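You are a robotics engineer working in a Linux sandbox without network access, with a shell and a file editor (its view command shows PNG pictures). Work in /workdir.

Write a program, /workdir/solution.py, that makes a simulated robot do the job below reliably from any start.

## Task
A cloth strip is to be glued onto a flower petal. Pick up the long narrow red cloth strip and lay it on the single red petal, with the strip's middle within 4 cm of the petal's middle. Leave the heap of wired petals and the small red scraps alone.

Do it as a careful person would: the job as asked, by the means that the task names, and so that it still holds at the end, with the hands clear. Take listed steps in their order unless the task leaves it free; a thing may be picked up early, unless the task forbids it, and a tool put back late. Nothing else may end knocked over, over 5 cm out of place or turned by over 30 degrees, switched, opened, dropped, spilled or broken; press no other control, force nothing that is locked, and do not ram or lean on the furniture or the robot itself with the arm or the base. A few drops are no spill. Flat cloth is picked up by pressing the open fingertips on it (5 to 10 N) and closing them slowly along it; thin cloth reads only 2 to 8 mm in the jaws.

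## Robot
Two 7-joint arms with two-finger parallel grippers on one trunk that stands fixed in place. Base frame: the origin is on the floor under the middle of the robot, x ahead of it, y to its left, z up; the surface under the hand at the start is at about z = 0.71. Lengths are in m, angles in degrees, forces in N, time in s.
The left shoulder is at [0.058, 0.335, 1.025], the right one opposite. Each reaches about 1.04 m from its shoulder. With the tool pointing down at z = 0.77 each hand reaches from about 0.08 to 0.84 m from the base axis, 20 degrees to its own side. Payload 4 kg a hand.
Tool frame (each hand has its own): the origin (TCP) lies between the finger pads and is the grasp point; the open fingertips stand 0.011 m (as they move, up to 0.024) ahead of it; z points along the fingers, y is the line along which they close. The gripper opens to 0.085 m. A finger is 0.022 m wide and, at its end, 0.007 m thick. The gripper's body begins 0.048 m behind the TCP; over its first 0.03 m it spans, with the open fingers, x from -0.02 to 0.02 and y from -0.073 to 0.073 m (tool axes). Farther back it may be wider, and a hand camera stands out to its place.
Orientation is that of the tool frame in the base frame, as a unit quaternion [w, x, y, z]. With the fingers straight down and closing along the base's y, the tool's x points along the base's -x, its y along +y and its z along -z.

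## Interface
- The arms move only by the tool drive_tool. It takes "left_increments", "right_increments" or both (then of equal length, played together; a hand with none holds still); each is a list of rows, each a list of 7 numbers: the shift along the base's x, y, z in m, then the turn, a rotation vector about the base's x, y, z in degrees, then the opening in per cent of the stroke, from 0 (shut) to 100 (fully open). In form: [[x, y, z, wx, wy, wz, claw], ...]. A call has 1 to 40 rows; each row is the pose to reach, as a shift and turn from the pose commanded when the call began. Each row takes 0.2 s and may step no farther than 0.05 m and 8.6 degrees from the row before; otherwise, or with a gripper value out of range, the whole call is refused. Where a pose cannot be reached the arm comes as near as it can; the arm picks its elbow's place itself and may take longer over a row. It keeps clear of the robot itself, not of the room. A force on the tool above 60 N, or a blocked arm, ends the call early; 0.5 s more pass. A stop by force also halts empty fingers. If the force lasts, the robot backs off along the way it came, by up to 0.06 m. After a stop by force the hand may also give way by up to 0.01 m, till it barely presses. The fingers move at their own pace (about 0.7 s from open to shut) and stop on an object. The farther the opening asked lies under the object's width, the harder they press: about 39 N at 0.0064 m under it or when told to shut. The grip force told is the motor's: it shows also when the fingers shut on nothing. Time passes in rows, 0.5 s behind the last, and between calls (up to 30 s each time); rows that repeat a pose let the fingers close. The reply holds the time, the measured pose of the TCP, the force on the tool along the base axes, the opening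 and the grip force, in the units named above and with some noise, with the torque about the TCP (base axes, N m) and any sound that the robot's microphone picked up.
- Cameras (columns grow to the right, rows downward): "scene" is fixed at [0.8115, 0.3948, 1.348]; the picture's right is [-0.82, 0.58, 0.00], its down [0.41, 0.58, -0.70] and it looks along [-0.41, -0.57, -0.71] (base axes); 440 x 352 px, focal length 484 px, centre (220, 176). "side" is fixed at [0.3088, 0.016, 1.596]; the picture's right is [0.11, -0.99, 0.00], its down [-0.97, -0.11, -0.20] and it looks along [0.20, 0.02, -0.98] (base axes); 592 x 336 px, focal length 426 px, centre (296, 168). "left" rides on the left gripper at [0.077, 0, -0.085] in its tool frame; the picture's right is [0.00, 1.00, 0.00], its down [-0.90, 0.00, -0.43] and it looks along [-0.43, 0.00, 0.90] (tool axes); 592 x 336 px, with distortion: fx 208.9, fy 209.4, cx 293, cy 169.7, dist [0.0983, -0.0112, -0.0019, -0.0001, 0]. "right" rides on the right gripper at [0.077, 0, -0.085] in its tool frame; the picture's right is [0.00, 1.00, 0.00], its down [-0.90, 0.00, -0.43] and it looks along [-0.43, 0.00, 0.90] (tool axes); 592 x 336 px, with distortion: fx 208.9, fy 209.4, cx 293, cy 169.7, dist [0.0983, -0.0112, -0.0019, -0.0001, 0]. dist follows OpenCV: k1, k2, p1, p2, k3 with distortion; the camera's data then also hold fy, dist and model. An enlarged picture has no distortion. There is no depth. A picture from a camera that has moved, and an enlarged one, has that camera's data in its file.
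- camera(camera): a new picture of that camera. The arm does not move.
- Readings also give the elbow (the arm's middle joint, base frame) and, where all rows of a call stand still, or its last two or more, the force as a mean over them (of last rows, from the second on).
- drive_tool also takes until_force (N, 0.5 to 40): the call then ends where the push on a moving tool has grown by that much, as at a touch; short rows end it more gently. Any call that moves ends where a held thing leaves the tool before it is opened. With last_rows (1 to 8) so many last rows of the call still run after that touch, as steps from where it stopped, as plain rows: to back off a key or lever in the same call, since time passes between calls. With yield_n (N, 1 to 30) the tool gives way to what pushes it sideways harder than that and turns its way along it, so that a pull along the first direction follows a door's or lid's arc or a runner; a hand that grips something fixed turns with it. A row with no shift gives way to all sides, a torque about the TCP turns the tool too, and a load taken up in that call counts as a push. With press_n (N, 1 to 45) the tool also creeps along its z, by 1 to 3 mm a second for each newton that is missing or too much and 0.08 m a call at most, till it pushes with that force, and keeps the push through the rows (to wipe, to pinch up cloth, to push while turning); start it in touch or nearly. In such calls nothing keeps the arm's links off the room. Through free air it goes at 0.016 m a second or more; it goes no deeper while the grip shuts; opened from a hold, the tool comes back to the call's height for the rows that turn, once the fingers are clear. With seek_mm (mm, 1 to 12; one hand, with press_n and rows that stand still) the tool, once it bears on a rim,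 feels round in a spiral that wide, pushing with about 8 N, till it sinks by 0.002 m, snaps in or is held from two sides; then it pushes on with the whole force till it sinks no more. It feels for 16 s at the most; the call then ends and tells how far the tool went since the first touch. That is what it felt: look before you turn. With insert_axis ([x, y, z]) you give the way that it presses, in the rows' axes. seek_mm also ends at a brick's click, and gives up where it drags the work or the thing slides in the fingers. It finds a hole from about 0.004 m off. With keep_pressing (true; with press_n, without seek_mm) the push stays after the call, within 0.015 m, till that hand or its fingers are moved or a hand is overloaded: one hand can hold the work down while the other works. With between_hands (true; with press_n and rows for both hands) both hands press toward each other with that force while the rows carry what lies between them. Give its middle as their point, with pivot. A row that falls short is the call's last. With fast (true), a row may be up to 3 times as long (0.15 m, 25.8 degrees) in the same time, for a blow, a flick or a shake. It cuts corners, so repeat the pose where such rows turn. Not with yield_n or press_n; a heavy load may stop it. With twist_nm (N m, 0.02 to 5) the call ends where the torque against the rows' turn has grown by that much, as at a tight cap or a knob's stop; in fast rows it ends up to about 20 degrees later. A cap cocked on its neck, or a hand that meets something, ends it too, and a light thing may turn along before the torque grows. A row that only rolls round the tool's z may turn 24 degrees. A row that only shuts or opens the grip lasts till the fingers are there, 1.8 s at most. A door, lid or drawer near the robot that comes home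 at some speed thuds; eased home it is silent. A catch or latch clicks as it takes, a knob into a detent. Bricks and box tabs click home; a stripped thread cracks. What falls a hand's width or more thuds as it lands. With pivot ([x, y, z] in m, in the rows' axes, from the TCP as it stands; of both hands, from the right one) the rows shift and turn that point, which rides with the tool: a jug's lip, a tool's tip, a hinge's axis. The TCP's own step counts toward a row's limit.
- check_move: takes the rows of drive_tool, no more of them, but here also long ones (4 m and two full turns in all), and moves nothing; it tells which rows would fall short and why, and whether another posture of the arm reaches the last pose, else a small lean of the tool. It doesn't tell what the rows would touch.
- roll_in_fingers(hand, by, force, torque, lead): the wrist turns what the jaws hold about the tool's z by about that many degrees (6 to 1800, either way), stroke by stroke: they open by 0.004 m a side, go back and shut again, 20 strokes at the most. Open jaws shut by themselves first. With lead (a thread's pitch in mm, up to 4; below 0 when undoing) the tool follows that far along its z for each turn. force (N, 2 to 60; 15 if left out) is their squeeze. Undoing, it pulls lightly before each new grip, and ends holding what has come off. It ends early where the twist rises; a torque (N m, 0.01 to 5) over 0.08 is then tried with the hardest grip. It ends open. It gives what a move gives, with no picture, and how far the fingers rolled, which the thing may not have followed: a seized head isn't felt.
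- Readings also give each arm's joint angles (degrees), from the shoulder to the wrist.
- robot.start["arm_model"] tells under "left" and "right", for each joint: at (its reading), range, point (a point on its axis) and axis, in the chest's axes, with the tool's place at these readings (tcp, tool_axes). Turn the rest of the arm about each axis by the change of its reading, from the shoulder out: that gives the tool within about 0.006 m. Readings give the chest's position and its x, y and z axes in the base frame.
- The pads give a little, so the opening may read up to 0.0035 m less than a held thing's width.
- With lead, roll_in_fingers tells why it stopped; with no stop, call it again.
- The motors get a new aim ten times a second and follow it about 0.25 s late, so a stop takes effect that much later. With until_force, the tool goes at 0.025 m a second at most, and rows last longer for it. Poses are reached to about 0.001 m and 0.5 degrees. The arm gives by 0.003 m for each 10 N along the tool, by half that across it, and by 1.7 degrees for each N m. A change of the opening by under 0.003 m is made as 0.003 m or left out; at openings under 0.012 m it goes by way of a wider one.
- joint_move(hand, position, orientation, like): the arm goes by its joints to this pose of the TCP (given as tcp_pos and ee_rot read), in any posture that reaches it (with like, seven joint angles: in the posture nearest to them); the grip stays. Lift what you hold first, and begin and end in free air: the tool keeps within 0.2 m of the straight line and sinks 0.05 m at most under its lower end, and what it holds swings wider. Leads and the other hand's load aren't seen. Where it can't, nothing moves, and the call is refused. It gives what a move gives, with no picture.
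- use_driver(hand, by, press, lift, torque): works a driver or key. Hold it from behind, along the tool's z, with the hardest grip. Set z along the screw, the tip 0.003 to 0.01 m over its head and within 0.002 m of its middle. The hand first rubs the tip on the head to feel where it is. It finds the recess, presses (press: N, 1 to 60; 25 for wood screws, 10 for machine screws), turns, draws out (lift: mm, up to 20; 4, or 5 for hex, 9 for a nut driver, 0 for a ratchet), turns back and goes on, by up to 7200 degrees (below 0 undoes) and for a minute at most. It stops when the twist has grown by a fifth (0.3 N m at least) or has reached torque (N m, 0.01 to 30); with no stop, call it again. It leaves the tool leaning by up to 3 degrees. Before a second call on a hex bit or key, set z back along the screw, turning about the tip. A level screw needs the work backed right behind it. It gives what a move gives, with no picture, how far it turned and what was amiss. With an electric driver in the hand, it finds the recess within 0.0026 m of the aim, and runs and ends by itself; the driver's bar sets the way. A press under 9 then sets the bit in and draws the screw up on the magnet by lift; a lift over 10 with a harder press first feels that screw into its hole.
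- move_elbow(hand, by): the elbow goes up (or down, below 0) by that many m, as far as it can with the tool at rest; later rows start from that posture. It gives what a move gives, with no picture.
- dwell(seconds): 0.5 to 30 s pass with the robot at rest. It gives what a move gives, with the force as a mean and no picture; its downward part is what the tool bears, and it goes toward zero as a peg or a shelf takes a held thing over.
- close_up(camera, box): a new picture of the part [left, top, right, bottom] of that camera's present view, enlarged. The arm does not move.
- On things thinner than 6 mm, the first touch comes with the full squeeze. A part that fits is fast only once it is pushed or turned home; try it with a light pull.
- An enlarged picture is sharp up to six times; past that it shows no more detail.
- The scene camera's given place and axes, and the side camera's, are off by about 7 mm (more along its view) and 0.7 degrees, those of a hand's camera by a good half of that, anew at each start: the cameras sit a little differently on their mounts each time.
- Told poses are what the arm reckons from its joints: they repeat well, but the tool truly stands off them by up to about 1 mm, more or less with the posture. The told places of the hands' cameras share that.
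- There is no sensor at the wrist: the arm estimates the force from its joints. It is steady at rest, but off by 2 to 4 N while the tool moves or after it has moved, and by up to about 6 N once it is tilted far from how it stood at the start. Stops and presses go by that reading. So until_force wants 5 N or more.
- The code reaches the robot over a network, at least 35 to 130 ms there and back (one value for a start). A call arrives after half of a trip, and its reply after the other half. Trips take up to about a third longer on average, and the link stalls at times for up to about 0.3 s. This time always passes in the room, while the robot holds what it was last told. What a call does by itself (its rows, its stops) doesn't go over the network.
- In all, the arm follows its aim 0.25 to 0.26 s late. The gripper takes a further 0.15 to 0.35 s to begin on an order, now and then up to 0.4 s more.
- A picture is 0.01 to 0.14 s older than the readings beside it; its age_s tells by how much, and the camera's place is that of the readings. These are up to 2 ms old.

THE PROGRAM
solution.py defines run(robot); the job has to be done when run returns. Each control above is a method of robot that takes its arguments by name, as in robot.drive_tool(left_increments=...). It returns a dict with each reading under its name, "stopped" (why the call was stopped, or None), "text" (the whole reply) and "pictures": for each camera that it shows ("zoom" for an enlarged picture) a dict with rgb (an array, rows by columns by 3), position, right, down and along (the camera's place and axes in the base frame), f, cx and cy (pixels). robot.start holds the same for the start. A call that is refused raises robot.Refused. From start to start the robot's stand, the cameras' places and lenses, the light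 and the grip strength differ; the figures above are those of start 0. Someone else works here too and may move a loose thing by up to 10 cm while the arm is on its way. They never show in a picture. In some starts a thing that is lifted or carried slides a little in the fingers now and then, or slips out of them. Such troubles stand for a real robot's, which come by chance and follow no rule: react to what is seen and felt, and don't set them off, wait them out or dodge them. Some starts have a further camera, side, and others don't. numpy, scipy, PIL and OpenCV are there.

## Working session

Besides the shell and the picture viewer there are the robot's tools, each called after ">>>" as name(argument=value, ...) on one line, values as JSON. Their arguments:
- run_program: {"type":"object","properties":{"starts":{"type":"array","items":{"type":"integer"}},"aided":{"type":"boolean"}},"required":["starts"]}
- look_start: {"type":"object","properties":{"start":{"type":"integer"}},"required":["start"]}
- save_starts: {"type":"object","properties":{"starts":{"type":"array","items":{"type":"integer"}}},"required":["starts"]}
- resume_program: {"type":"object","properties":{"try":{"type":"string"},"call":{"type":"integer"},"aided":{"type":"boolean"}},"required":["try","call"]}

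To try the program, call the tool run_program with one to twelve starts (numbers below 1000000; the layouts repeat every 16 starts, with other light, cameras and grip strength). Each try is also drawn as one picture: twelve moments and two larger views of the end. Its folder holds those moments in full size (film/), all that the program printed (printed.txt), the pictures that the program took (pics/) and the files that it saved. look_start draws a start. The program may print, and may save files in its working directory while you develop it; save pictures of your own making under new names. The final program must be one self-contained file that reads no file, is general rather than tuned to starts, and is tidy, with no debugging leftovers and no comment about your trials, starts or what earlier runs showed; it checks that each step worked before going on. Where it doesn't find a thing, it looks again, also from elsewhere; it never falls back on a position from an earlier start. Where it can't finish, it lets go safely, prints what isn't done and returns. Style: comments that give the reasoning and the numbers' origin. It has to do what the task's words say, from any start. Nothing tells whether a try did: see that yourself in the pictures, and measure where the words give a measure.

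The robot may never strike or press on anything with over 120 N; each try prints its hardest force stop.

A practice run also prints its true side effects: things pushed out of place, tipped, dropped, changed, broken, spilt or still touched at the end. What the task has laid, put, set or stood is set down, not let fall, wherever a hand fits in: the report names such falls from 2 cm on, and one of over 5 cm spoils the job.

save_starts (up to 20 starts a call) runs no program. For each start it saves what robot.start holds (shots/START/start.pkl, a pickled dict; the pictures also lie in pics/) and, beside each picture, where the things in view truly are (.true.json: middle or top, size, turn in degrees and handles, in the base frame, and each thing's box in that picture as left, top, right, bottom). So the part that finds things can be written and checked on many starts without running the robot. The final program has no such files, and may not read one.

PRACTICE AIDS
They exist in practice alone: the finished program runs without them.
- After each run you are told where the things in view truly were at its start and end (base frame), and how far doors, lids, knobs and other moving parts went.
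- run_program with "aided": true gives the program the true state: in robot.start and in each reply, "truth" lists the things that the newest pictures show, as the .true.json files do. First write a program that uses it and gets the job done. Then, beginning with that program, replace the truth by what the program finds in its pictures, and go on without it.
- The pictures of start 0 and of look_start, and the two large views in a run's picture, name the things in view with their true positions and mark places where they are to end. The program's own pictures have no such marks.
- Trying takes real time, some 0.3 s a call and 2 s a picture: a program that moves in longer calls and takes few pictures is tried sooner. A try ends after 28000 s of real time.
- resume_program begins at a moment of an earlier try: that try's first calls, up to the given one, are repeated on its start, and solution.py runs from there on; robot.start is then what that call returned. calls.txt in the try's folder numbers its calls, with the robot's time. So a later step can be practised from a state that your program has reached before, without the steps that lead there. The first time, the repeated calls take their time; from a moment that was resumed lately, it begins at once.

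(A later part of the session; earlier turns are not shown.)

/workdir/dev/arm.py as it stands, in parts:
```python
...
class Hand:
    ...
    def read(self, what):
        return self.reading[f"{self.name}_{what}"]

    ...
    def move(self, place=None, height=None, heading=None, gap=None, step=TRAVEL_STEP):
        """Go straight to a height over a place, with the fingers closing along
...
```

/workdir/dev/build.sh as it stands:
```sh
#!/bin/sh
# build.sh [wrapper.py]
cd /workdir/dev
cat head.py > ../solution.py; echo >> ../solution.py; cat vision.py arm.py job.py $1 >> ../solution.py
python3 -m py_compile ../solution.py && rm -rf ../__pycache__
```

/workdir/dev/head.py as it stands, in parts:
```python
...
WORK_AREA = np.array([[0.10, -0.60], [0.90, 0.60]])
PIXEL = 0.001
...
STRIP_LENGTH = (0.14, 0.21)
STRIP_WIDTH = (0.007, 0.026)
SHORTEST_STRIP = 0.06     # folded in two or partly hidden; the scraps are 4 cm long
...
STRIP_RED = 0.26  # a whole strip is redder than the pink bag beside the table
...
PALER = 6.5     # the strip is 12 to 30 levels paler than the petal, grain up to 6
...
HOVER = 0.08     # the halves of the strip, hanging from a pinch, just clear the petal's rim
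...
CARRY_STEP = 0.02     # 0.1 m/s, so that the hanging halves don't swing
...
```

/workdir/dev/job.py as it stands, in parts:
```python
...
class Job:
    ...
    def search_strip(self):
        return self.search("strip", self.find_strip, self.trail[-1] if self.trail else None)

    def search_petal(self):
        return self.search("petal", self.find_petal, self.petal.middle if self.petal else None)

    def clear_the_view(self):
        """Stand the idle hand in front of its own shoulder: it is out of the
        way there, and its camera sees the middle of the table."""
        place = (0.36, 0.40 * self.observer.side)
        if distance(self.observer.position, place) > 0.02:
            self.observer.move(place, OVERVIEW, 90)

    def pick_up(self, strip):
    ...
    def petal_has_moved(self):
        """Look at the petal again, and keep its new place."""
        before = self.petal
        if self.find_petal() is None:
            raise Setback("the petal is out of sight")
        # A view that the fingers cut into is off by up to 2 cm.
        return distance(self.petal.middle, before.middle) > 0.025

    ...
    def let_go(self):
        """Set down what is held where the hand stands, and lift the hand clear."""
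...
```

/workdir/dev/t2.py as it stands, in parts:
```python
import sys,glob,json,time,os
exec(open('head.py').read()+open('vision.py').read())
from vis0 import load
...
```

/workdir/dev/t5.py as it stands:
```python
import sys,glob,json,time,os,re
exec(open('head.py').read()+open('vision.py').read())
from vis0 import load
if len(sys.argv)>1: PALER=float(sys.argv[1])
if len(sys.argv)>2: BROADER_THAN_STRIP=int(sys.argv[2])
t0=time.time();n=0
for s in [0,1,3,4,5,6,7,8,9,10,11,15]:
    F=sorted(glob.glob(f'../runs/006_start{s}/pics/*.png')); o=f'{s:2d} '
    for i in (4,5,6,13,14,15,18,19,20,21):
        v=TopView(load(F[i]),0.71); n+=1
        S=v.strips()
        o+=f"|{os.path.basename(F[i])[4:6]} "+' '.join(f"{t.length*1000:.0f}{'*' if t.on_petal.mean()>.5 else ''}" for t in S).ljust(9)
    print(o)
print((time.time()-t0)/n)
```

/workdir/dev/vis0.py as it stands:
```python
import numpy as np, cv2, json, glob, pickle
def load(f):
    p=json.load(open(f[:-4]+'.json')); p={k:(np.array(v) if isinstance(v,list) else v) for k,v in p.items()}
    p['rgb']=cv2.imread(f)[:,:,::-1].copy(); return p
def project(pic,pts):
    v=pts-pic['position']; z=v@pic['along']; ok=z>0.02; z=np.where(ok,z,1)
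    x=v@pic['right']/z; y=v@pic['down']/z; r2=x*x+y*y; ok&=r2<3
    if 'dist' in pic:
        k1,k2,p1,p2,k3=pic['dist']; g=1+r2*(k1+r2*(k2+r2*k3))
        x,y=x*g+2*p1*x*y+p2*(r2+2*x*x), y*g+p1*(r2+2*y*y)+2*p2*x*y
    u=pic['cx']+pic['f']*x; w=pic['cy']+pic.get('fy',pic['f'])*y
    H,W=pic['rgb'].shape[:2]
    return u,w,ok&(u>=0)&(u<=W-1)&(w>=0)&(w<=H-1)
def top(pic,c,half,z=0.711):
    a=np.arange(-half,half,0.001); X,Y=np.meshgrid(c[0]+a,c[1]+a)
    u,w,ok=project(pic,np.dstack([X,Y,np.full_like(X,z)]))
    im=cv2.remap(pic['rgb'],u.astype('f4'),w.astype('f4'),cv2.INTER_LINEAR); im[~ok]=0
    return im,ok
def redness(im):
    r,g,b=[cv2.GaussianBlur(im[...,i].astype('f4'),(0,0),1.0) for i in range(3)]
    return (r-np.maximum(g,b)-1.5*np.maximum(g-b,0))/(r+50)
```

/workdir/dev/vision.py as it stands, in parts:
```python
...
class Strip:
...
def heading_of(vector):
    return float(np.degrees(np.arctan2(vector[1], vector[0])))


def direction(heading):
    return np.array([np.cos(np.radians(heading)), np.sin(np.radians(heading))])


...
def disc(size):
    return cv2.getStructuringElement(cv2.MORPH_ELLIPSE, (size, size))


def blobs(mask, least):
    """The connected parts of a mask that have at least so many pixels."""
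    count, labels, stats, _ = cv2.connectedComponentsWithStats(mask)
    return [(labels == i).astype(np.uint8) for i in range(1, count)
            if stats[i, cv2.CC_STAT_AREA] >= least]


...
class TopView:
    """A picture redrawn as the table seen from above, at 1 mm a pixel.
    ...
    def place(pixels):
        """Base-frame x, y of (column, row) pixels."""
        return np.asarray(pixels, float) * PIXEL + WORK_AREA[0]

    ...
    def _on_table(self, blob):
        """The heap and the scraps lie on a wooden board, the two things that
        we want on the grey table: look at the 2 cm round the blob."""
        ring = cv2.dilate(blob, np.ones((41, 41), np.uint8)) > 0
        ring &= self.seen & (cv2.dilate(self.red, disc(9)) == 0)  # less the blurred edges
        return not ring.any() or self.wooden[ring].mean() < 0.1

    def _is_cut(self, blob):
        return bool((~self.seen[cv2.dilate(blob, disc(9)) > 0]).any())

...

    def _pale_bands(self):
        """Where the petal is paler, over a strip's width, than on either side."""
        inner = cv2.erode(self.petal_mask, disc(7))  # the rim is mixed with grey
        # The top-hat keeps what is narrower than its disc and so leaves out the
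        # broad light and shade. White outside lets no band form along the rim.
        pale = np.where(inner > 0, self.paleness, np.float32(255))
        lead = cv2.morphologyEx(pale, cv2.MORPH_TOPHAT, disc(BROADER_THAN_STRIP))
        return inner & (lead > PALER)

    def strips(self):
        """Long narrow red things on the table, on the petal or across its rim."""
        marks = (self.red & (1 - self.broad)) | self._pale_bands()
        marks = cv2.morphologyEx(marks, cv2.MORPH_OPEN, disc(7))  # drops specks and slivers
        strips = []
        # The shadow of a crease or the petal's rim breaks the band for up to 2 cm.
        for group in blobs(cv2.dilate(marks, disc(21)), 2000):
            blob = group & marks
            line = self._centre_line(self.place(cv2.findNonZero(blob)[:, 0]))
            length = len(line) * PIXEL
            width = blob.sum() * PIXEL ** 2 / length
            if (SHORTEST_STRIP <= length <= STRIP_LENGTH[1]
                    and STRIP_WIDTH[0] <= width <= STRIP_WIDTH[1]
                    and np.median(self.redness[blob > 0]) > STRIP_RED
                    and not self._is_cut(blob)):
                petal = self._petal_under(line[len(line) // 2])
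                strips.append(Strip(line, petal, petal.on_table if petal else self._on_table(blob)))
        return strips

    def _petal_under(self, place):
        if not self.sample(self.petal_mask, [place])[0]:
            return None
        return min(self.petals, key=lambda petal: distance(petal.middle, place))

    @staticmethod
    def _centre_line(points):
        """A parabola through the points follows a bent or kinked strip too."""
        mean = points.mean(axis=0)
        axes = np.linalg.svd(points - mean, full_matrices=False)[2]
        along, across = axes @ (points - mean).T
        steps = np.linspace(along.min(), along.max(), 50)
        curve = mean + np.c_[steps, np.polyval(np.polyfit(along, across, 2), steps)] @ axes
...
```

View /workdir/runs/008_start16/film.png

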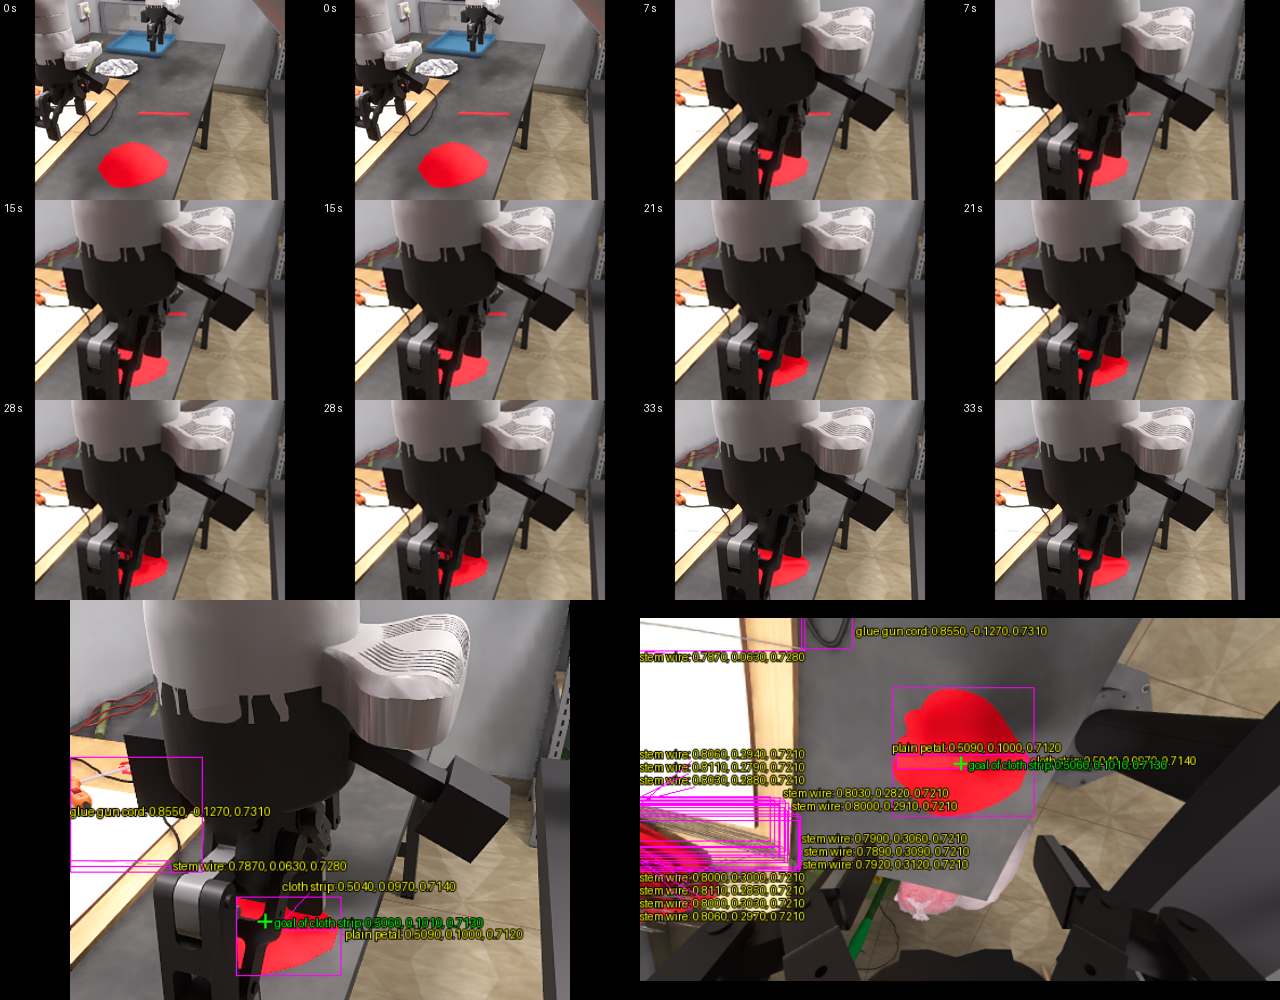

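```bash
cd /workdir && cat runs/008_start16/calls.txt | cut -c1-170; ls runs/008_start16
```

```text
1 0.1 s camera
2 2.8 s drive_tool
3 2.8 s camera
4 3.0 s camera
5 3.2 s camera
6 3.4 s camera
7 3.5 s camera
8 7.0 s drive_tool
9 7.0 s camera
10 8.1 s drive_tool
11 10.2 s drive_tool
12 11.8 s drive_tool
13 11.8 s camera
14 15.3 s drive_tool
15 17.4 s drive_tool
16 20.6 s drive_tool
17 20.6 s camera
18 21.4 s drive_tool
19 24.4 s drive_tool
20 24.4 s camera
21 25.2 s drive_tool
22 27.6 s drive_tool
23 30.2 s drive_tool
24 32.5 s drive_tool
25 32.6 s camera
calls.txt
film
film.png
pics
printed.txt
solution.py
```

```bash
cd /workdir && python3 - <<'EOF'
import pickle,numpy as np
P=[]
for s in range(36):
    d=pickle.load(open(f'shots/{s}/start.pkl','rb'))
    P.append([s,*d['pictures']['scene']['position'],*d['pictures']['side']['position']])
P=np.array(P); np.set_printoptions(precision=2,suppress=True,linewidth=150)
d=np.hypot(P[:,1]-0.36,P[:,2]-0.4)
print(P[np.argsort(d)[:8]]); print(P[:,1:].min(0),P[:,1:].max(0))
EOF
cat > dev/w1.py <<'EOF'


# ---- dev wrapper: disturbances made with the robot's own hands
_run = run
import json, os
def _truth(robot, name, cam):
    T = robot.camera(camera=cam)['truth']
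    T = T['things'] if isinstance(T, dict) else T
    return next((t for t in T if t['name'] == name), None)
def _say(robot, job, tag):
    o = tag
    for n in ('cloth strip', 'plain petal'):
        for cam in job.cameras:
            t = _truth(robot, n, cam)
            if t:
                oc = np.array(t['own_corners']); d = oc[0] - oc[1]
                o += f" | {n[6:]} {t['centre']} top {t['top_z']} open {t['lies_open']} h {heading_of(d):.0f}"
                break
    print(o, flush=True)
def run(robot):
    # lay the strip off the petal's middle, pinch it there again, and see what comes up
    job = Job(robot); job.clear_the_view(); hand = job.worker
    for k, off in enumerate([(0.0, -0.04), (0.04, 0.0), (-0.02, 0.05), (-0.05, -0.02), (0.0, -0.07), (0, 0)]):
        try:
            strip = job.search_strip(); job.search_petal()
            print(f"k{k} seen {np.round(strip.middle,3)} size {strip.size:.3f} whole {strip.whole} offset {strip.offset:.3f}")
            job.pick_up(strip)
            _say(robot, job, f"   lifted op {hand.read('opening')}")
            print('   moved?', job.petal_has_moved(), round(job.petal.size, 4), job.petal.whole)
            hand.move(job.petal.middle + off, HOVER, 20, step=CARRY_STEP)
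        except Setback as e:
            print('   setback', e)
        job.let_go()
        _say(robot, job, '   laid')
EOF
dev/build.sh w1.py
```

```text
[[16.    0.28  0.59  1.21  0.14  0.06  1.54]
 [26.    0.32  0.64  1.25  0.27  0.01  1.6 ]
 [33.    0.29  0.69  1.21  0.2  -0.05  1.6 ]
 [30.    0.07  0.31  1.41 -0.04 -0.17  1.83]
 [ 9.    0.78  0.32  1.35  0.22 -0.05  1.53]
 [ 0.    0.81  0.39  1.35  0.31  0.02  1.6 ]
 [13.    0.85  0.01  1.42  0.16 -0.19  1.52]
 [ 3.    0.86  0.    1.45  0.07 -0.16  1.89]]
[ 0.01 -0.44  1.2  -0.04 -0.24  1.48] [1.08 0.69 1.53 0.57 0.31 1.95]
```

>>> run_program(starts=[6,11,8], aided=true)

```text
start 6: the program ran to its end; ended at 171 s after 146 calls; force stops 0; side effects: none; picture: runs/009_start6/film.png
truly, at the start (base frame, m): cloth strip middle [0.5, -0.15, 0.711], its own corners [[0.581, -0.121, 0.711], [0.415, -0.165, 0.71], [0.419, -0.179, 0.71], [0.585, -0.135, 0.711]], 100% lying open; plain petal middle [0.511, 0.1, 0.712], its own corners [[0.444, 0.145, 0.71], [0.42, 0.068, 0.71], [0.562, 0.034, 0.71], [0.581, 0.149, 0.71]], 100% lying open; stem wire middle [0.789, 0.309, 0.721], turned -7.0 degrees; stem wire middle [0.79, 0.306, 0.721], turned -7.0 degrees; stem wire middle [0.792, 0.312, 0.721], turned -7.0 degrees; stem wire middle [0.8, 0.291, 0.721], turned -5.0 degrees; stem wire middle [0.803, 0.282, 0.721], turned -4.0 degrees; stem wire middle [0.803, 0.288, 0.721], turned -5.0 degrees; stem wire middle [0.8, 0.3, 0.721], turned -6.0 degrees; stem wire middle [0.8, 0.303, 0.721], turned -7.0 degrees; stem wire middle [0.806, 0.294, 0.721], turned -6.0 degrees; stem wire middle [0.806, 0.297, 0.721], turned -6.0 degrees; stem wire middle [0.811, 0.279, 0.721], turned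 -4.0 degrees; stem wire middle [0.811, 0.285, 0.721], turned -4.0 degrees; stem wire middle [0.787, 0.063, 0.728], turned -166.0 degrees; cloth offcut middle [0.822, -0.242, 0.721], its own corners [[0.811, -0.258, 0.72], [0.834, -0.242, 0.721], [0.833, -0.227, 0.72], [0.81, -0.243, 0.72]], 100% lying open
truly, at the end (base frame, m): cloth strip middle [0.52, 0.037, 0.713], its own corners [[0.599, 0.065, 0.711], [0.439, 0.015, 0.711], [0.445, 0.001, 0.71], [0.601, 0.051, 0.711]], 100% lying open; plain petal middle [0.526, 0.11, 0.712], its own corners [[0.451, 0.142, 0.71], [0.443, 0.062, 0.71], [0.589, 0.055, 0.711], [0.585, 0.173, 0.71]], 100% lying open; stem wire middle [0.787, 0.063, 0.728], turned -166.0 degrees; stem wire middle [0.803, 0.282, 0.721], turned -4.0 degrees; stem wire middle [0.8, 0.291, 0.721], turned -5.0 degrees; stem wire middle [0.803, 0.288, 0.721], turned -5.0 degrees; stem wire middle [0.811, 0.279, 0.721], turned -4.0 degrees; glue gun cord middle [0.855, -0.127, 0.731]; stem wire middle [0.79, 0.306, 0.721], turned -7.0 degrees; stem wire middle [0.789, 0.309, 0.721], turned -7.0 degrees; stem wire middle [0.811, 0.285, 0.721], turned -4.0 degrees; stem wire middle [0.8, 0.3, 0.721], turned -6.0 degrees; stem wire middle [0.806, 0.294, 0.721], turned -6.0 degrees; stem wire middle [0.8, 0.303, 0.721], turned -7.0 degrees; stem wire middle [0.792, 0.312, 0.721], turned -7.0 degrees; stem wire middle [0.806, 0.297, 0.721], turned -6.0 degrees
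k0 seen [ 0.504 -0.151] size 0.178 whole True offset inf
   lifted op 0.0068 | strip [0.5, -0.15, 0.766] top 0.794 open 0.82 h 16 | petal [0.511, 0.1, 0.712] top 0.715 open 1.0 h 73
   moved? False 0.0236 True
   laid | strip [0.515, 0.059, 0.713] top 0.718 open 1.0 h 21 | petal [0.521, 0.104, 0.712] top 0.715 open 1.0 h 74
k1 seen [0.512 0.053] size 0.166 whole True offset 0.045
   lifted op 0.0068 | strip [0.515, 0.059, 0.767] top 0.794 open 0.82 h 21 | petal [0.52, 0.104, 0.712] top 0.715 open 1.0 h 76
   moved? False 0.0231 True
   laid | strip [0.555, 0.1, 0.713] top 0.717 open 1.0 h 21 | petal [0.518, 0.104, 0.711] top 0.714 open 1.0 h 76
k2 seen [0.555 0.095] size 0.170 whole True offset 0.040
   lifted op 0.0068 | strip [0.558, 0.101, 0.764] top 0.793 open 0.74 h 20 | petal [0.522, 0.104, 0.712] top 0.714 open 1.0 h 79
   moved? False 0.0216 True
   laid | strip [0.503, 0.157, 0.712] top 0.716 open 1.0 h 20 | petal [0.522, 0.105, 0.712] top 0.714 open 1.0 h 79
k3 seen [0.525 0.16 ] size 0.140 whole True offset 0.058
   lifted op 0.0068 | strip [0.513, 0.16, 0.761] top 0.793 open 0.79 h 20 | petal [0.528, 0.106, 0.712] top 0.715 open 1.0 h 81
   moved? False 0.0213 True
   laid | strip [0.44, 0.069, 0.713] top 0.719 open 1.0 h 20 | petal [0.519, 0.103, 0.712] top 0.714 open 1.0 h 80
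k4 seen [0.441 0.071] size 0.167 whole True offset 0.083
   lifted op 0.0015 | strip [0.442, 0.068, 0.768] top 0.793 open 0.93 h 22 | petal [0.518, 0.108, 0.712] top 0.715 open 1.0 h 85
   moved? False 0.0214 True
   laid | strip [0.521, 0.038, 0.713] top 0.72 open 1.0 h 19 | petal [0.526, 0.11, 0.712] top 0.715 open 1.0 h 85
k5 seen [0.514 0.032] size 0.149 whole True offset 0.074
   setback the strip is no longer under the fingers
   laid | strip [0.52, 0.037, 0.713] top 0.72 open 1.0 h 17 | petal [0.526, 0.11, 0.712] top 0.715 open 1.0 h 84

start 11: the program ran to its end; ended at 59 s after 71 calls; force stops 0; side effects: none; picture: runs/009_start11/film.png
truly, at the start (base frame, m): cloth strip middle [0.45, -0.15, 0.711], its own corners [[0.531, -0.121, 0.711], [0.365, -0.165, 0.71], [0.369, -0.179, 0.71], [0.535, -0.135, 0.711]], 100% lying open; plain petal middle [0.461, 0.1, 0.712], its own corners [[0.394, 0.145, 0.71], [0.37, 0.068, 0.71], [0.512, 0.034, 0.71], [0.531, 0.149, 0.71]], 100% lying open; stem wire middle [0.739, 0.309, 0.721], turned -7.0 degrees; stem wire middle [0.74, 0.306, 0.721], turned -7.0 degrees; stem wire middle [0.742, 0.312, 0.721], turned -7.0 degrees; stem wire middle [0.75, 0.291, 0.721], turned -5.0 degrees; stem wire middle [0.753, 0.282, 0.721], turned -4.0 degrees; stem wire middle [0.753, 0.288, 0.721], turned -5.0 degrees; stem wire middle [0.75, 0.3, 0.721], turned -6.0 degrees; stem wire middle [0.75, 0.303, 0.721], turned -7.0 degrees; stem wire middle [0.756, 0.294, 0.721], turned -6.0 degrees; stem wire middle [0.756, 0.297, 0.721], turned -6.0 degrees; stem wire middle [0.761, 0.279, 0.721], turned -4.0 degrees; stem wire middle [0.761, 0.285, 0.721], turned -4.0 degrees; stem wire middle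 [0.737, 0.063, 0.728], turned -166.0 degrees; cloth offcut middle [0.772, -0.242, 0.721], its own corners [[0.761, -0.258, 0.72], [0.784, -0.242, 0.721], [0.783, -0.227, 0.72], [0.76, -0.243, 0.72]], 100% lying open
truly, at the end (base frame, m): cloth strip middle [0.458, 0.043, 0.714], its own corners [[0.533, 0.078, 0.715], [0.377, 0.024, 0.71], [0.382, 0.01, 0.71], [0.538, 0.064, 0.715]], 100% lying open; plain petal middle [0.456, 0.097, 0.712], its own corners [[0.389, 0.143, 0.71], [0.364, 0.067, 0.71], [0.505, 0.03, 0.71], [0.527, 0.145, 0.71]], 100% lying open; stem wire middle [0.737, 0.063, 0.728], turned -166.0 degrees; glue gun cord middle [0.805, -0.127, 0.731]; stem wire middle [0.753, 0.282, 0.721], turned -4.0 degrees; stem wire middle [0.75, 0.291, 0.721], turned -5.0 degrees; stem wire middle [0.753, 0.288, 0.721], turned -5.0 degrees; stem wire middle [0.761, 0.279, 0.721], turned -4.0 degrees; stem wire middle [0.74, 0.306, 0.721], turned -7.0 degrees; stem wire middle [0.739, 0.309, 0.721], turned -7.0 degrees; stem wire middle [0.761, 0.285, 0.721], turned -4.0 degrees
k0 seen [ 0.442 -0.148] size 0.177 whole True offset inf
   lifted op 0.0064 | strip [0.445, -0.151, 0.769] top 0.794 open 0.84 h 15 | petal [0.461, 0.1, 0.712] top 0.715 open 1.0 h 73
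   moved? False 0.0238 True
   laid | strip [0.458, 0.043, 0.714] top 0.719 open 1.0 h 19 | petal [0.456, 0.097, 0.712] top 0.715 open 1.0 h 72
k1 seen [0.449 0.026] size 0.147 whole True offset 0.062
   setback the strip has been moved
   laid | strip [0.458, 0.043, 0.714] top 0.719 open 1.0 h 19 | petal [0.456, 0.097, 0.712] top 0.715 open 1.0 h 72
k2 seen [0.449 0.026] size 0.146 whole True offset 0.062
   setback the strip has been moved
   laid | strip [0.458, 0.043, 0.714] top 0.719 open 1.0 h 19 | petal [0.456, 0.097, 0.712] top 0.715 open 1.0 h 72
k3 seen [0.449 0.026] size 0.147 whole True offset 0.062
   setback the strip has been moved
   laid | strip [0.458, 0.043, 0.714] top 0.719 open 1.0 h 19 | petal [0.456, 0.097, 0.712] top 0.715 open 1.0 h 72
k4 seen [0.449 0.026] size 0.146 whole True offset 0.062
   setback the strip has been moved
   laid | strip [0.458, 0.043, 0.714] top 0.719 open 1.0 h 19 | petal [0.456, 0.097, 0.712] top 0.715 open 1.0 h 72
k5 seen [0.449 0.026] size 0.146 whole True offset 0.062
   setback the strip has been moved
   laid | strip [0.458, 0.043, 0.714] top 0.719 open 1.0 h 19 | petal [0.456, 0.097, 0.712] top 0.715 open 1.0 h 72

start 8: the program ran to its end; ended at 182 s after 162 calls; force stops 0; side effects: none; picture: runs/009_start8/film.png
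truly, at the start (base frame, m): cloth strip middle [0.45, -0.15, 0.711], its own corners [[0.531, -0.12, 0.711], [0.365, -0.164, 0.71], [0.369, -0.179, 0.71], [0.535, -0.135, 0.711]], 100% lying open; plain petal middle [0.461, 0.1, 0.712], its own corners [[0.394, 0.145, 0.71], [0.37, 0.069, 0.71], [0.512, 0.034, 0.71], [0.531, 0.149, 0.71]], 100% lying open; stem wire middle [0.74, 0.306, 0.721], turned -7.0 degrees; stem wire middle [0.739, 0.309, 0.721], turned -7.0 degrees; stem wire middle [0.75, 0.291, 0.721], turned -5.0 degrees; stem wire middle [0.753, 0.282, 0.721], turned -4.0 degrees; stem wire middle [0.742, 0.312, 0.721], turned -7.0 degrees; stem wire middle [0.753, 0.288, 0.721], turned -5.0 degrees; stem wire middle [0.75, 0.3, 0.721], turned -6.0 degrees; stem wire middle [0.75, 0.303, 0.721], turned -7.0 degrees; cloth offcut middle [0.772, -0.242, 0.721], its own corners [[0.761, -0.258, 0.72], [0.784, -0.242, 0.721], [0.783, -0.227, 0.72], [0.76, -0.243, 0.72]], 100% lying open; stem wire middle [0.761, 0.279, 0.721], turned -4.0 degrees; cloth offcut middle [0.775, -0.221, 0.721], its own corners [[0.76, -0.229, 0.72], [0.788, -0.225, 0.721], [0.789, -0.212, 0.72], [0.761, -0.217, 0.72]], 100% lying open; stem wire middle [0.756, 0.294, 0.721], turned -6.0 degrees; stem wire middle [0.756, 0.297, 0.721], turned -6.0 degrees; stem wire middle [0.761, 0.285, 0.721], turned -4.0 degrees
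truly, at the end (base frame, m): cloth strip middle [0.435, -0.016, 0.719], its own corners [[0.511, -0.008, 0.725], [0.375, -0.06, 0.725], [0.375, -0.06, 0.71], [0.509, -0.012, 0.71]], 52% lying open; plain petal middle [0.44, 0.079, 0.712], its own corners [[0.367, 0.113, 0.71], [0.355, 0.034, 0.71], [0.501, 0.021, 0.711], [0.502, 0.139, 0.71]], 100% lying open; stem wire middle [0.737, 0.064, 0.728], turned -166.0 degrees
truly, parts that move: glue gun switch turns from -12 (shut) to 12 (open) degrees: 12 at the start, 12 to 12 on the way, 12 at the end; glue stick in the gun slides from 0 (shut) to 90 (open) mm: -0 at the start, -0 to -0 on the way, -0 at the end
k0 seen [ 0.457 -0.146] size 0.179 whole True offset inf
   lifted op 0.0055 | strip [0.442, -0.152, 0.764] top 0.794 open 0.78 h 20 | petal [0.461, 0.1, 0.712] top 0.715 open 1.0 h 72
   moved? False 0.0233 True
   laid | strip [0.46, 0.074, 0.713] top 0.717 open 1.0 h 21 | petal [0.458, 0.099, 0.712] top 0.715 open 1.0 h 73
k1 seen [0.451 0.061] size 0.167 whole True offset 0.028
   lifted op 0.0012 | strip [0.458, 0.072, 0.768] top 0.792 open 0.94 h 23 | petal [0.458, 0.099, 0.712] top 0.715 open 1.0 h 76
   moved? False 0.0247 True
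   laid | strip [0.496, 0.107, 0.715] top 0.718 open 1.0 h 22 | petal [0.444, 0.094, 0.711] top 0.714 open 1.0 h 76
k2 seen [0.494 0.097] size 0.177 whole True offset 0.057
   lifted op 0.0017 | strip [0.492, 0.098, 0.764] top 0.796 open 0.71 h 24 | petal [0.452, 0.089, 0.712] top 0.714 open 1.0 h 89
   moved? False 0.0253 True
   laid | strip [0.428, 0.136, 0.716] top 0.721 open 1.0 h 19 | petal [0.451, 0.088, 0.711] top 0.714 open 1.0 h 90
k3 seen [0.429 0.139] size 0.149 whole True offset 0.049
   lifted op 0.0017 | strip [0.424, 0.13, 0.775] top 0.792 open 0.82 h 33 | petal [0.451, 0.087, 0.712] top 0.714 open 1.0 h 93
   moved? False 0.0225 True
   laid | strip [0.382, 0.067, 0.716] top 0.722 open 1.0 h 16 | petal [0.44, 0.085, 0.711] top 0.714 open 1.0 h 94
k4 seen [0.384 0.078] size 0.182 whole True offset 0.062
   lifted op 0.0017 | strip [0.386, 0.063, 0.77] top 0.799 open 0.78 h 21 | petal [0.44, 0.085, 0.712] top 0.714 open 1.0 h 94
   moved? False 0.0258 True
   laid | strip [0.435, 0.002, 0.718] top 0.737 open 1.0 h 18 | petal [0.43, 0.082, 0.712] top 0.714 open 1.0 h 94
k5 seen [0.419 0.027] size 0.179 whole False offset 0.063
   setback the pinch caught nothing
   laid | strip [0.435, -0.016, 0.719] top 0.728 open 0.52 h 21 | petal [0.44, 0.079, 0.712] top 0.715 open 1.0 h 81
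```

```bash
cd /workdir/dev && ls ../runs/009_start11/pics/*.png | xargs -n1 basename | tr '\n' ' '; echo; ls ../runs/009_start6/pics/*.png | xargs -n1 basename | tail -12| tr '\n' ' '; echo; ls ../runs/009_start8/pics/*.png | xargs -n1 basename | tail -28 | tr '\n' ' '
cat > tv.py <<'EOF'
import sys,glob,json,time,os,re
exec(open('head.py').read()+open('vision.py').read())
from vis0 import load, top
def panel(f,c,half=0.14):
    p=load(f); v=TopView(p); im=top(p,c,half,0.71)[0][:,:,::-1].copy()
    o=((np.array(c)-half-WORK_AREA[0])/PIXEL).round().astype(int); n=im.shape[0]
    crop=lambda a:a[o[1]:o[1]+n,o[0]:o[0]+n]
    pal=crop(np.where(v.red>0,v.paleness,0)); m=np.median(pal[pal>0]) if (pal>0).any() else 0
    b=cv2.applyColorMap(np.clip((pal-m+20)*4,0,255).astype(np.uint8),cv2.COLORMAP_JET); b[pal==0]=0
    for s in v.strips():
        pts=((s.line-np.array(c)+half)/PIXEL).astype(np.int32); cv2.polylines(im,[pts],False,(0,255,255),1); cv2.circle(im,tuple(map(int,pts[len(pts)//2])),3,(0,255,0),-1)
    cv2.putText(im,f.split('/')[-3][4:]+' '+os.path.basename(f)[:-4],(2,12),0,0.4,(255,255,255),1)
    return np.hstack([im,b])
if __name__=='__main__':
    ims=[]
    for a in sys.argv[1:]:
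        f,x,y=a.split(':'); ims.append(panel('../runs/'+f+'.png',(float(x),float(y))))
    while len(ims)%3: ims.append(ims[0]*0)
    cv2.imwrite('a.png',np.vstack([np.hstack(ims[i:i+3]) for i in range(0,len(ims),3)]))
EOF
```

```text
000_left.png 000_right.png 000_scene.png 000_side.png 001_side.png 003_right.png 004_left.png 005_side.png 006_right.png 007_left.png 010_right.png 015_right.png 019_right.png 020_right.png 021_right.png 022_left.png 030_right.png 031_right.png 032_right.png 033_left.png 034_right.png 035_left.png 037_right.png 039_right.png 040_right.png 041_right.png 043_left.png 044_right.png 045_left.png 047_right.png 049_right.png 050_right.png 052_right.png 053_left.png 054_right.png 055_left.png 057_right.png 060_right.png 061_right.png 062_right.png 063_left.png 064_right.png 065_left.png 067_right.png 070_right.png 071_right.png 072_right.png 073_left.png 074_right.png 075_left.png 077_right.png 080_right.png 081_right.png 
144_right.png 152_right.png 153_right.png 154_right.png 155_left.png 156_side.png 157_scene.png 158_right.png 160_right.png 164_right.png 167_right.png 168_right.png 
143_side.png 144_scene.png 146_right.png 147_left.png 148_side.png 149_scene.png 151_right.png 152_left.png 153_side.png 154_scene.png 156_right.png 157_left.png 158_side.png 159_scene.png 161_right.png 162_left.png 163_side.png 164_scene.png 166_right.png 167_left.png 168_side.png 169_scene.png 170_right.png 171_left.png 173_right.png 177_right.png 183_right.png 184_right.png 
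```

```bash
cd /workdir/dev && python3 tv.py 009_start11/pics/032_right:0.456:0.08 009_start11/pics/033_left:0.456:0.08 009_start11/pics/037_right:0.456:0.08 009_start6/pics/154_right:0.52:0.08 009_start6/pics/155_left:0.52:0.08 009_start6/pics/156_side:0.52:0.08 009_start6/pics/160_right:0.52:0.08 009_start6/pics/164_right:0.52:0.08 009_start8/pics/146_right:0.43:0.06 009_start8/pics/147_left:0.43:0.06 009_start8/pics/173_right:0.43:0.06 009_start8/pics/183_right:0.43:0.06
```

```text
(no output)
```

View /workdir/dev/a.png

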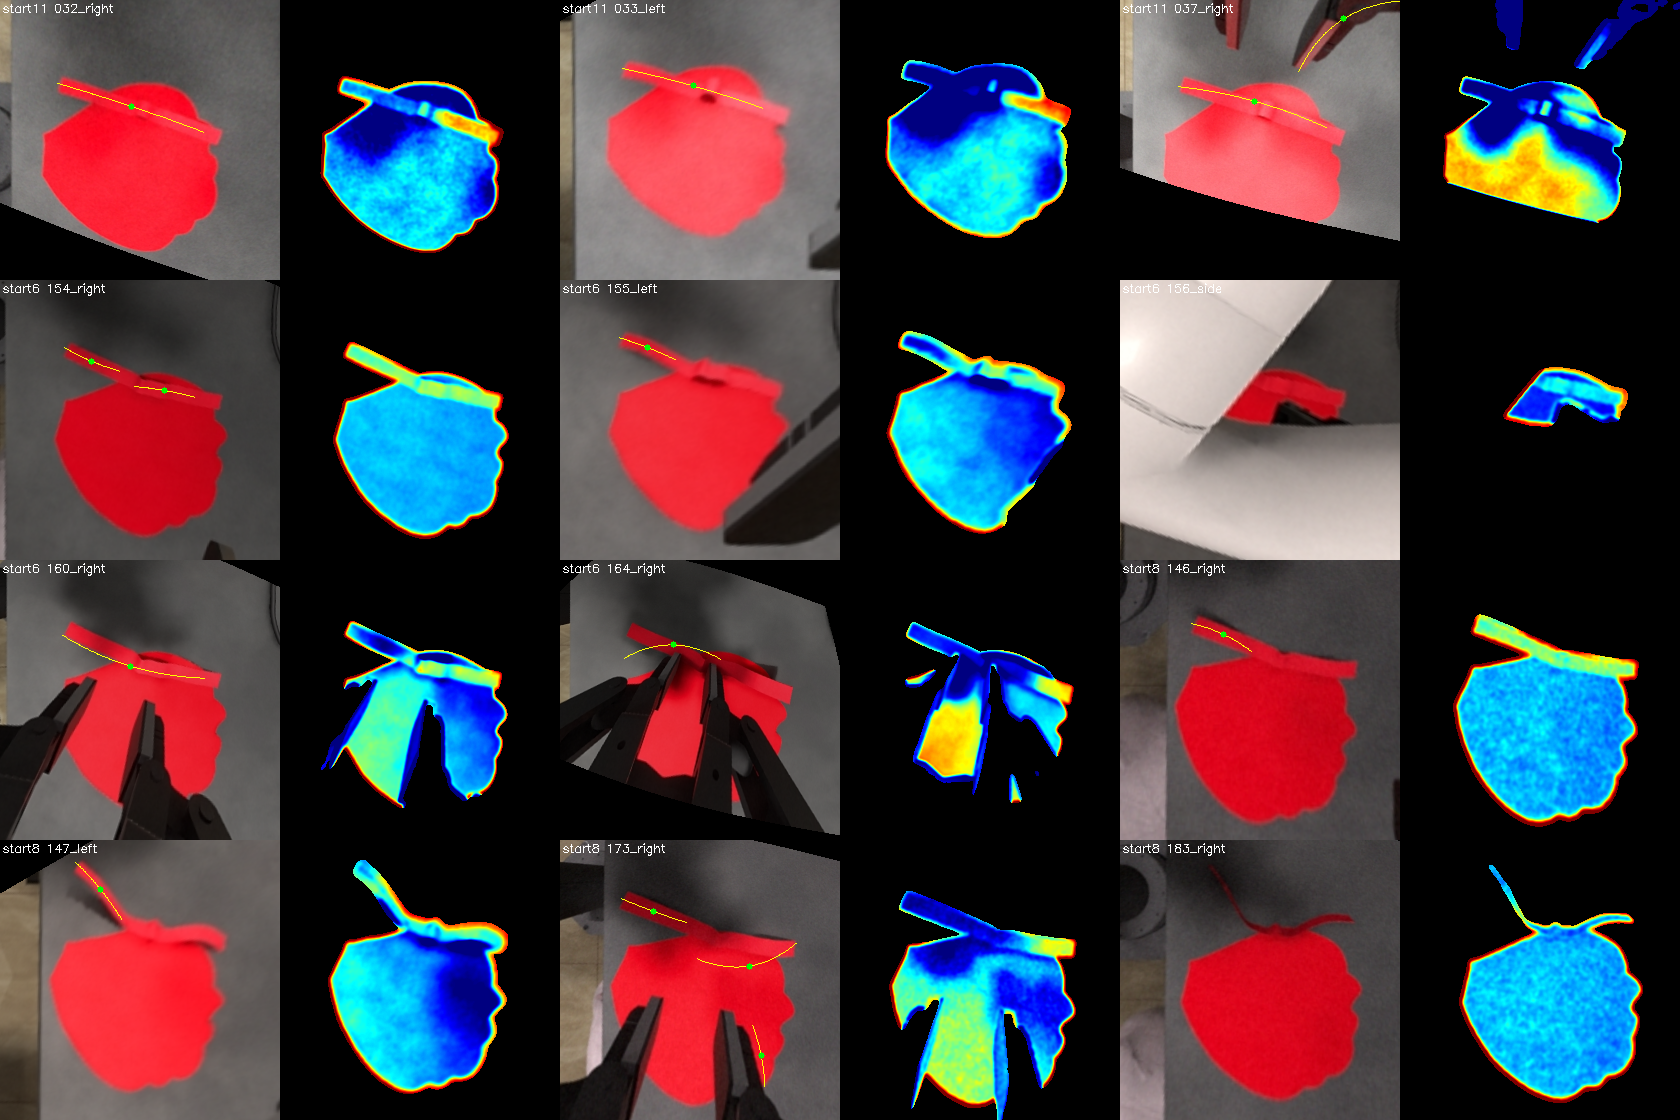

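```bash
cd /workdir/dev && python3 - <<'EOF'
s=open('vision.py').read()
old=s[s.index("    def _pale_bands(self):"):s.index("    def _petal_under(self, place):")]
new='''    def _pale_bands(self):
        """Where a strip lies on the petal: a band of its width with a sharp step
        along both edges, to the petal's deeper red or to the table. Light and
        shade change too softly to give both steps."""
        bands = np.zeros_like(self.red)
        if not self.petals:
            return bands
        left, top, width, height = cv2.boundingRect(cv2.dilate(self.petal_mask, disc(31)))
        box = np.s_[top:top + height, left:left + width]
        cloth = cv2.erode(self.red[box], disc(5))  # its rim is mixed with grey
        pale = np.where(cloth > 0, self.paleness[box], np.float32(-100))
        for heading in range(0, 180, 15):
            reach = np.rint(5 * direction(heading)).astype(int)
            stroke = cv2.line(np.zeros((11, 11), np.float32), (5 - reach).tolist(), (5 + reach).tolist(), 1)
            smooth = cv2.filter2D(pale, -1, stroke / stroke.sum())  # along the band, against grain
            # 4 mm within and 4 mm outside each of the edges, which lie at 7.5 mm
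            out_a, in_a, in_b, out_b = (
                np.roll(smooth, np.rint(offset * direction(heading + 90)).astype(int), axis=(1, 0))
                for offset in (-11.5, -3.5, 3.5, 11.5))
            bands[box] |= np.minimum(in_a - out_a, in_b - out_b) > PALER
        bands = cv2.morphologyEx(bands & self.petal_mask, cv2.MORPH_OPEN, disc(3))
        return cv2.dilate(bands, disc(9))  # from the band's core to its full width

    def strips(self):
        """Long narrow red things on the table, on the petal or across its rim."""
        # The petal's corners stick out of its broad part by a few mm.
        narrow = self.red & (1 - cv2.dilate(self.broad, disc(9)))
        marks = cv2.morphologyEx(narrow, cv2.MORPH_OPEN, disc(3)) | self._pale_bands()
        strips = []
        # The shadow of a crease or the petal's rim breaks the band for up to 2 cm.
        for group in blobs(cv2.dilate(marks, disc(25)), 2000):
            blob = group & marks
            line = self._centre_line(self.place(cv2.findNonZero(blob)[:, 0]))
            length = len(line) * PIXEL
            width = blob.sum() * PIXEL ** 2 / length
            if (SHORTEST_STRIP <= length <= STRIP_LENGTH[1]
                    and STRIP_WIDTH[0] <= width <= STRIP_WIDTH[1]
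                    and np.median(self.redness[blob > 0]) > STRIP_RED
                    and not self._is_cut(blob)):
                petal = self._petal_under(line[len(line) // 2])
                strips.append(Strip(line, petal, petal.on_table if petal else self._on_table(blob)))
        return strips

'''
open('vision.py','w').write(s.replace(old,new))
h=open('head.py').read().replace("STRIP_WIDTH = (0.007, 0.026)","STRIP_WIDTH = (0.003, 0.026)")
open('head.py','w').write(h)
EOF
python3 t5.py 6.5; python3 t5.py 5 | head -12
python3 tv.py 009_start11/pics/032_right:0.456:0.08 009_start11/pics/033_left:0.456:0.08 009_start11/pics/037_right:0.456:0.08 009_start6/pics/154_right:0.52:0.08 009_start6/pics/155_left:0.52:0.08 009_start8/pics/146_right:0.43:0.06 009_start8/pics/147_left:0.43:0.06 009_start8/pics/183_right:0.43:0.06 006_start11/pics/037_right:0.45:0.1
```

```text
Traceback (most recent call last):
  File "/workdir/dev/t5.py", line 10, in <module>
    v=TopView(load(F[i]),0.71); n+=1
TypeError: TopView.__init__() takes 2 positional arguments but 3 were given
Traceback (most recent call last):
  File "/workdir/dev/t5.py", line 10, in <module>
    v=TopView(load(F[i]),0.71); n+=1
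TypeError: TopView.__init__() takes 2 positional arguments but 3 were given
```

View /workdir/dev/a.png

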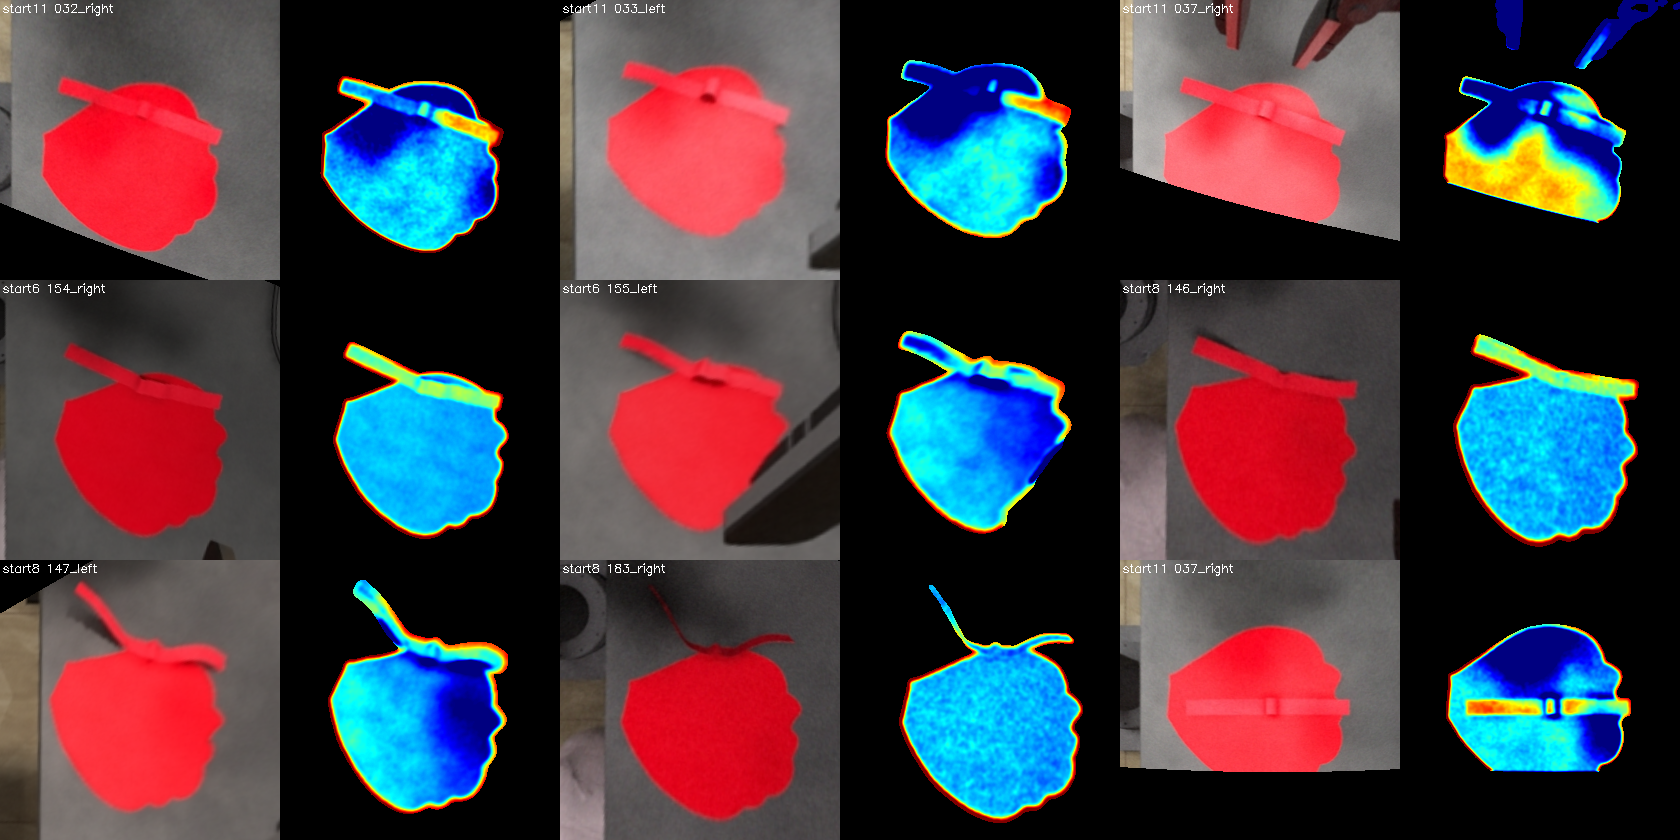

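```bash
cd /workdir/dev && sed -i 's/TopView(load(F\[i\]),0.71)/TopView(load(F[i]))/; s/t.length/t.size/; s/t.on_petal.mean()>.5/t.petal/' t5.py && python3 - <<'EOF'
s=open('tv.py').read()
s=s.replace("    for s in v.strips():","    mk=crop(v._pale_bands()); b[(mk>0)&(cv2.erode(mk,disc(3))==0)]=255\n    for s in v.strips():")
open('tv.py','w').write(s)
EOF
python3 tv.py 009_start11/pics/032_right:0.456:0.08 009_start6/pics/154_right:0.52:0.08 009_start8/pics/146_right:0.43:0.06
```

```text
(no output)
```

View /workdir/dev/a.png

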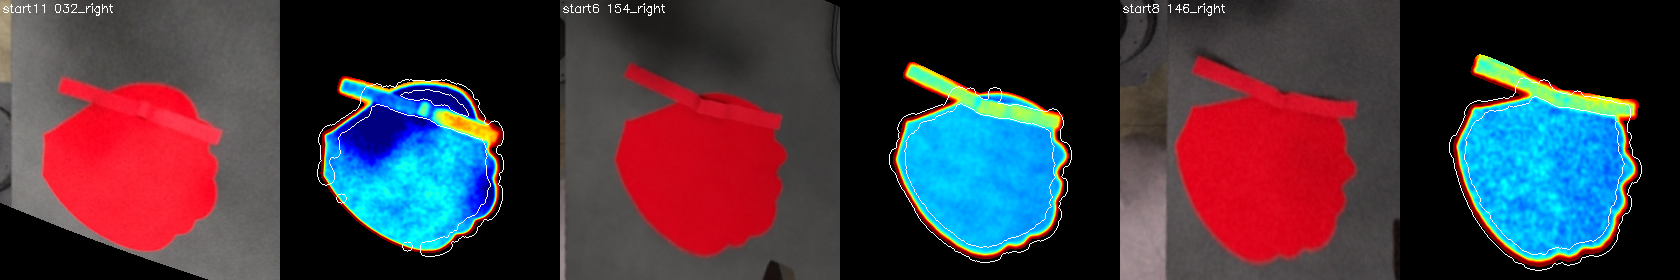

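```bash
cd /workdir/dev && python3 - <<'EOF'
s=open('vision.py').read()
old=s[s.index("        cloth = cv2.erode(self.red[box], disc(5))"):s.index("        bands = cv2.morphologyEx(bands & self.petal_mask")]
new='''        cloth = cv2.erode(self.red[box], disc(5)).astype(np.float32)  # its rim is mixed with grey
        for heading in range(0, 180, 15):
            # Against the grain, average the cloth over 11 mm along the band.
            reach = np.rint(5 * direction(heading)).astype(int)
            stroke = cv2.line(np.zeros((11, 11), np.float32), (5 - reach).tolist(), (5 + reach).tolist(), 1)
            count = cv2.filter2D(cloth, -1, stroke)
            pale = cv2.filter2D(cloth * self.paleness[box], -1, stroke) / np.maximum(count, 1)
            pale[count < stroke.sum() / 2] = -255  # the table counts as a step down
            # 4 mm within and 4 mm outside each of the edges, which lie at 7.5 mm
            out_a, in_a, in_b, out_b = (
                np.roll(pale, np.rint(offset * direction(heading + 90)).astype(int), axis=(1, 0))
                for offset in (-11.5, -3.5, 3.5, 11.5))
            bands[box] |= np.minimum(in_a - out_a, in_b - out_b) > PALER
'''
open('vision.py','w').write(s.replace(old,new))
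EOF
python3 t5.py 6.5
python3 tv.py 009_start11/pics/032_right:0.456:0.08 009_start11/pics/033_left:0.456:0.08 009_start11/pics/037_right:0.456:0.08 009_start6/pics/154_right:0.52:0.08 009_start6/pics/155_left:0.52:0.08 009_start8/pics/146_right:0.43:0.06 009_start8/pics/147_left:0.43:0.06 009_start8/pics/183_right:0.43:0.06 006_start11/pics/037_right:0.45:0.1
```

```text
 0 |le          |sc 181      |ri 178 210* |ri          |le          |sc          |ri          |le          |ri          |sc          
 1 |le          |sc 182      |ri 175      |ri          |le          |sc          |ri          |le          |ri          |sc          
 3 |le          |sc 177 77   |ri 173 204* |ri          |le          |sc          |ri 177*     |le          |ri 183*     |sc          
 4 |le          |sc 179      |ri 177      |ri          |le          |sc          |ri          |le          |ri          |sc          
 5 |le          |sc 180      |ri 179      |ri          |le          |sc          |ri          |le          |ri          |sc          
 6 |le          |sc 180 186* 79*|ri 177      |ri          |le          |sc          |ri 180*     |le          |ri 180*     |sc          
 7 |le          |sc 178      |ri 178 205* |ri 148*     |le          |sc          |ri 186*     |le          |ri 189*     |sc 61 191*  
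 8 |le          |sc 180      |ri 184 184  |ri          |le          |sc          |ri 193*     |le          |ri          |sc          
 9 |le          |sc 174 114* |ri 132 179 196*|ri          |le          |sc          |ri 189* 89* |le          |ri 190*     |sc          
10 |le          |sc 181 205* |ri 177 140* 202*|ri          |le          |sc          |ri          |le          |ri          |sc          
11 |le          |sc 184      |ri 180      |ri          |le          |sc          |ri          |le          |ri          |sc          
15 |le 98*      |sc 178 122* |ri 180 186* |ri          |le          |sc          |ri          |le          |ri          |sc          
0.10779725313186646
```

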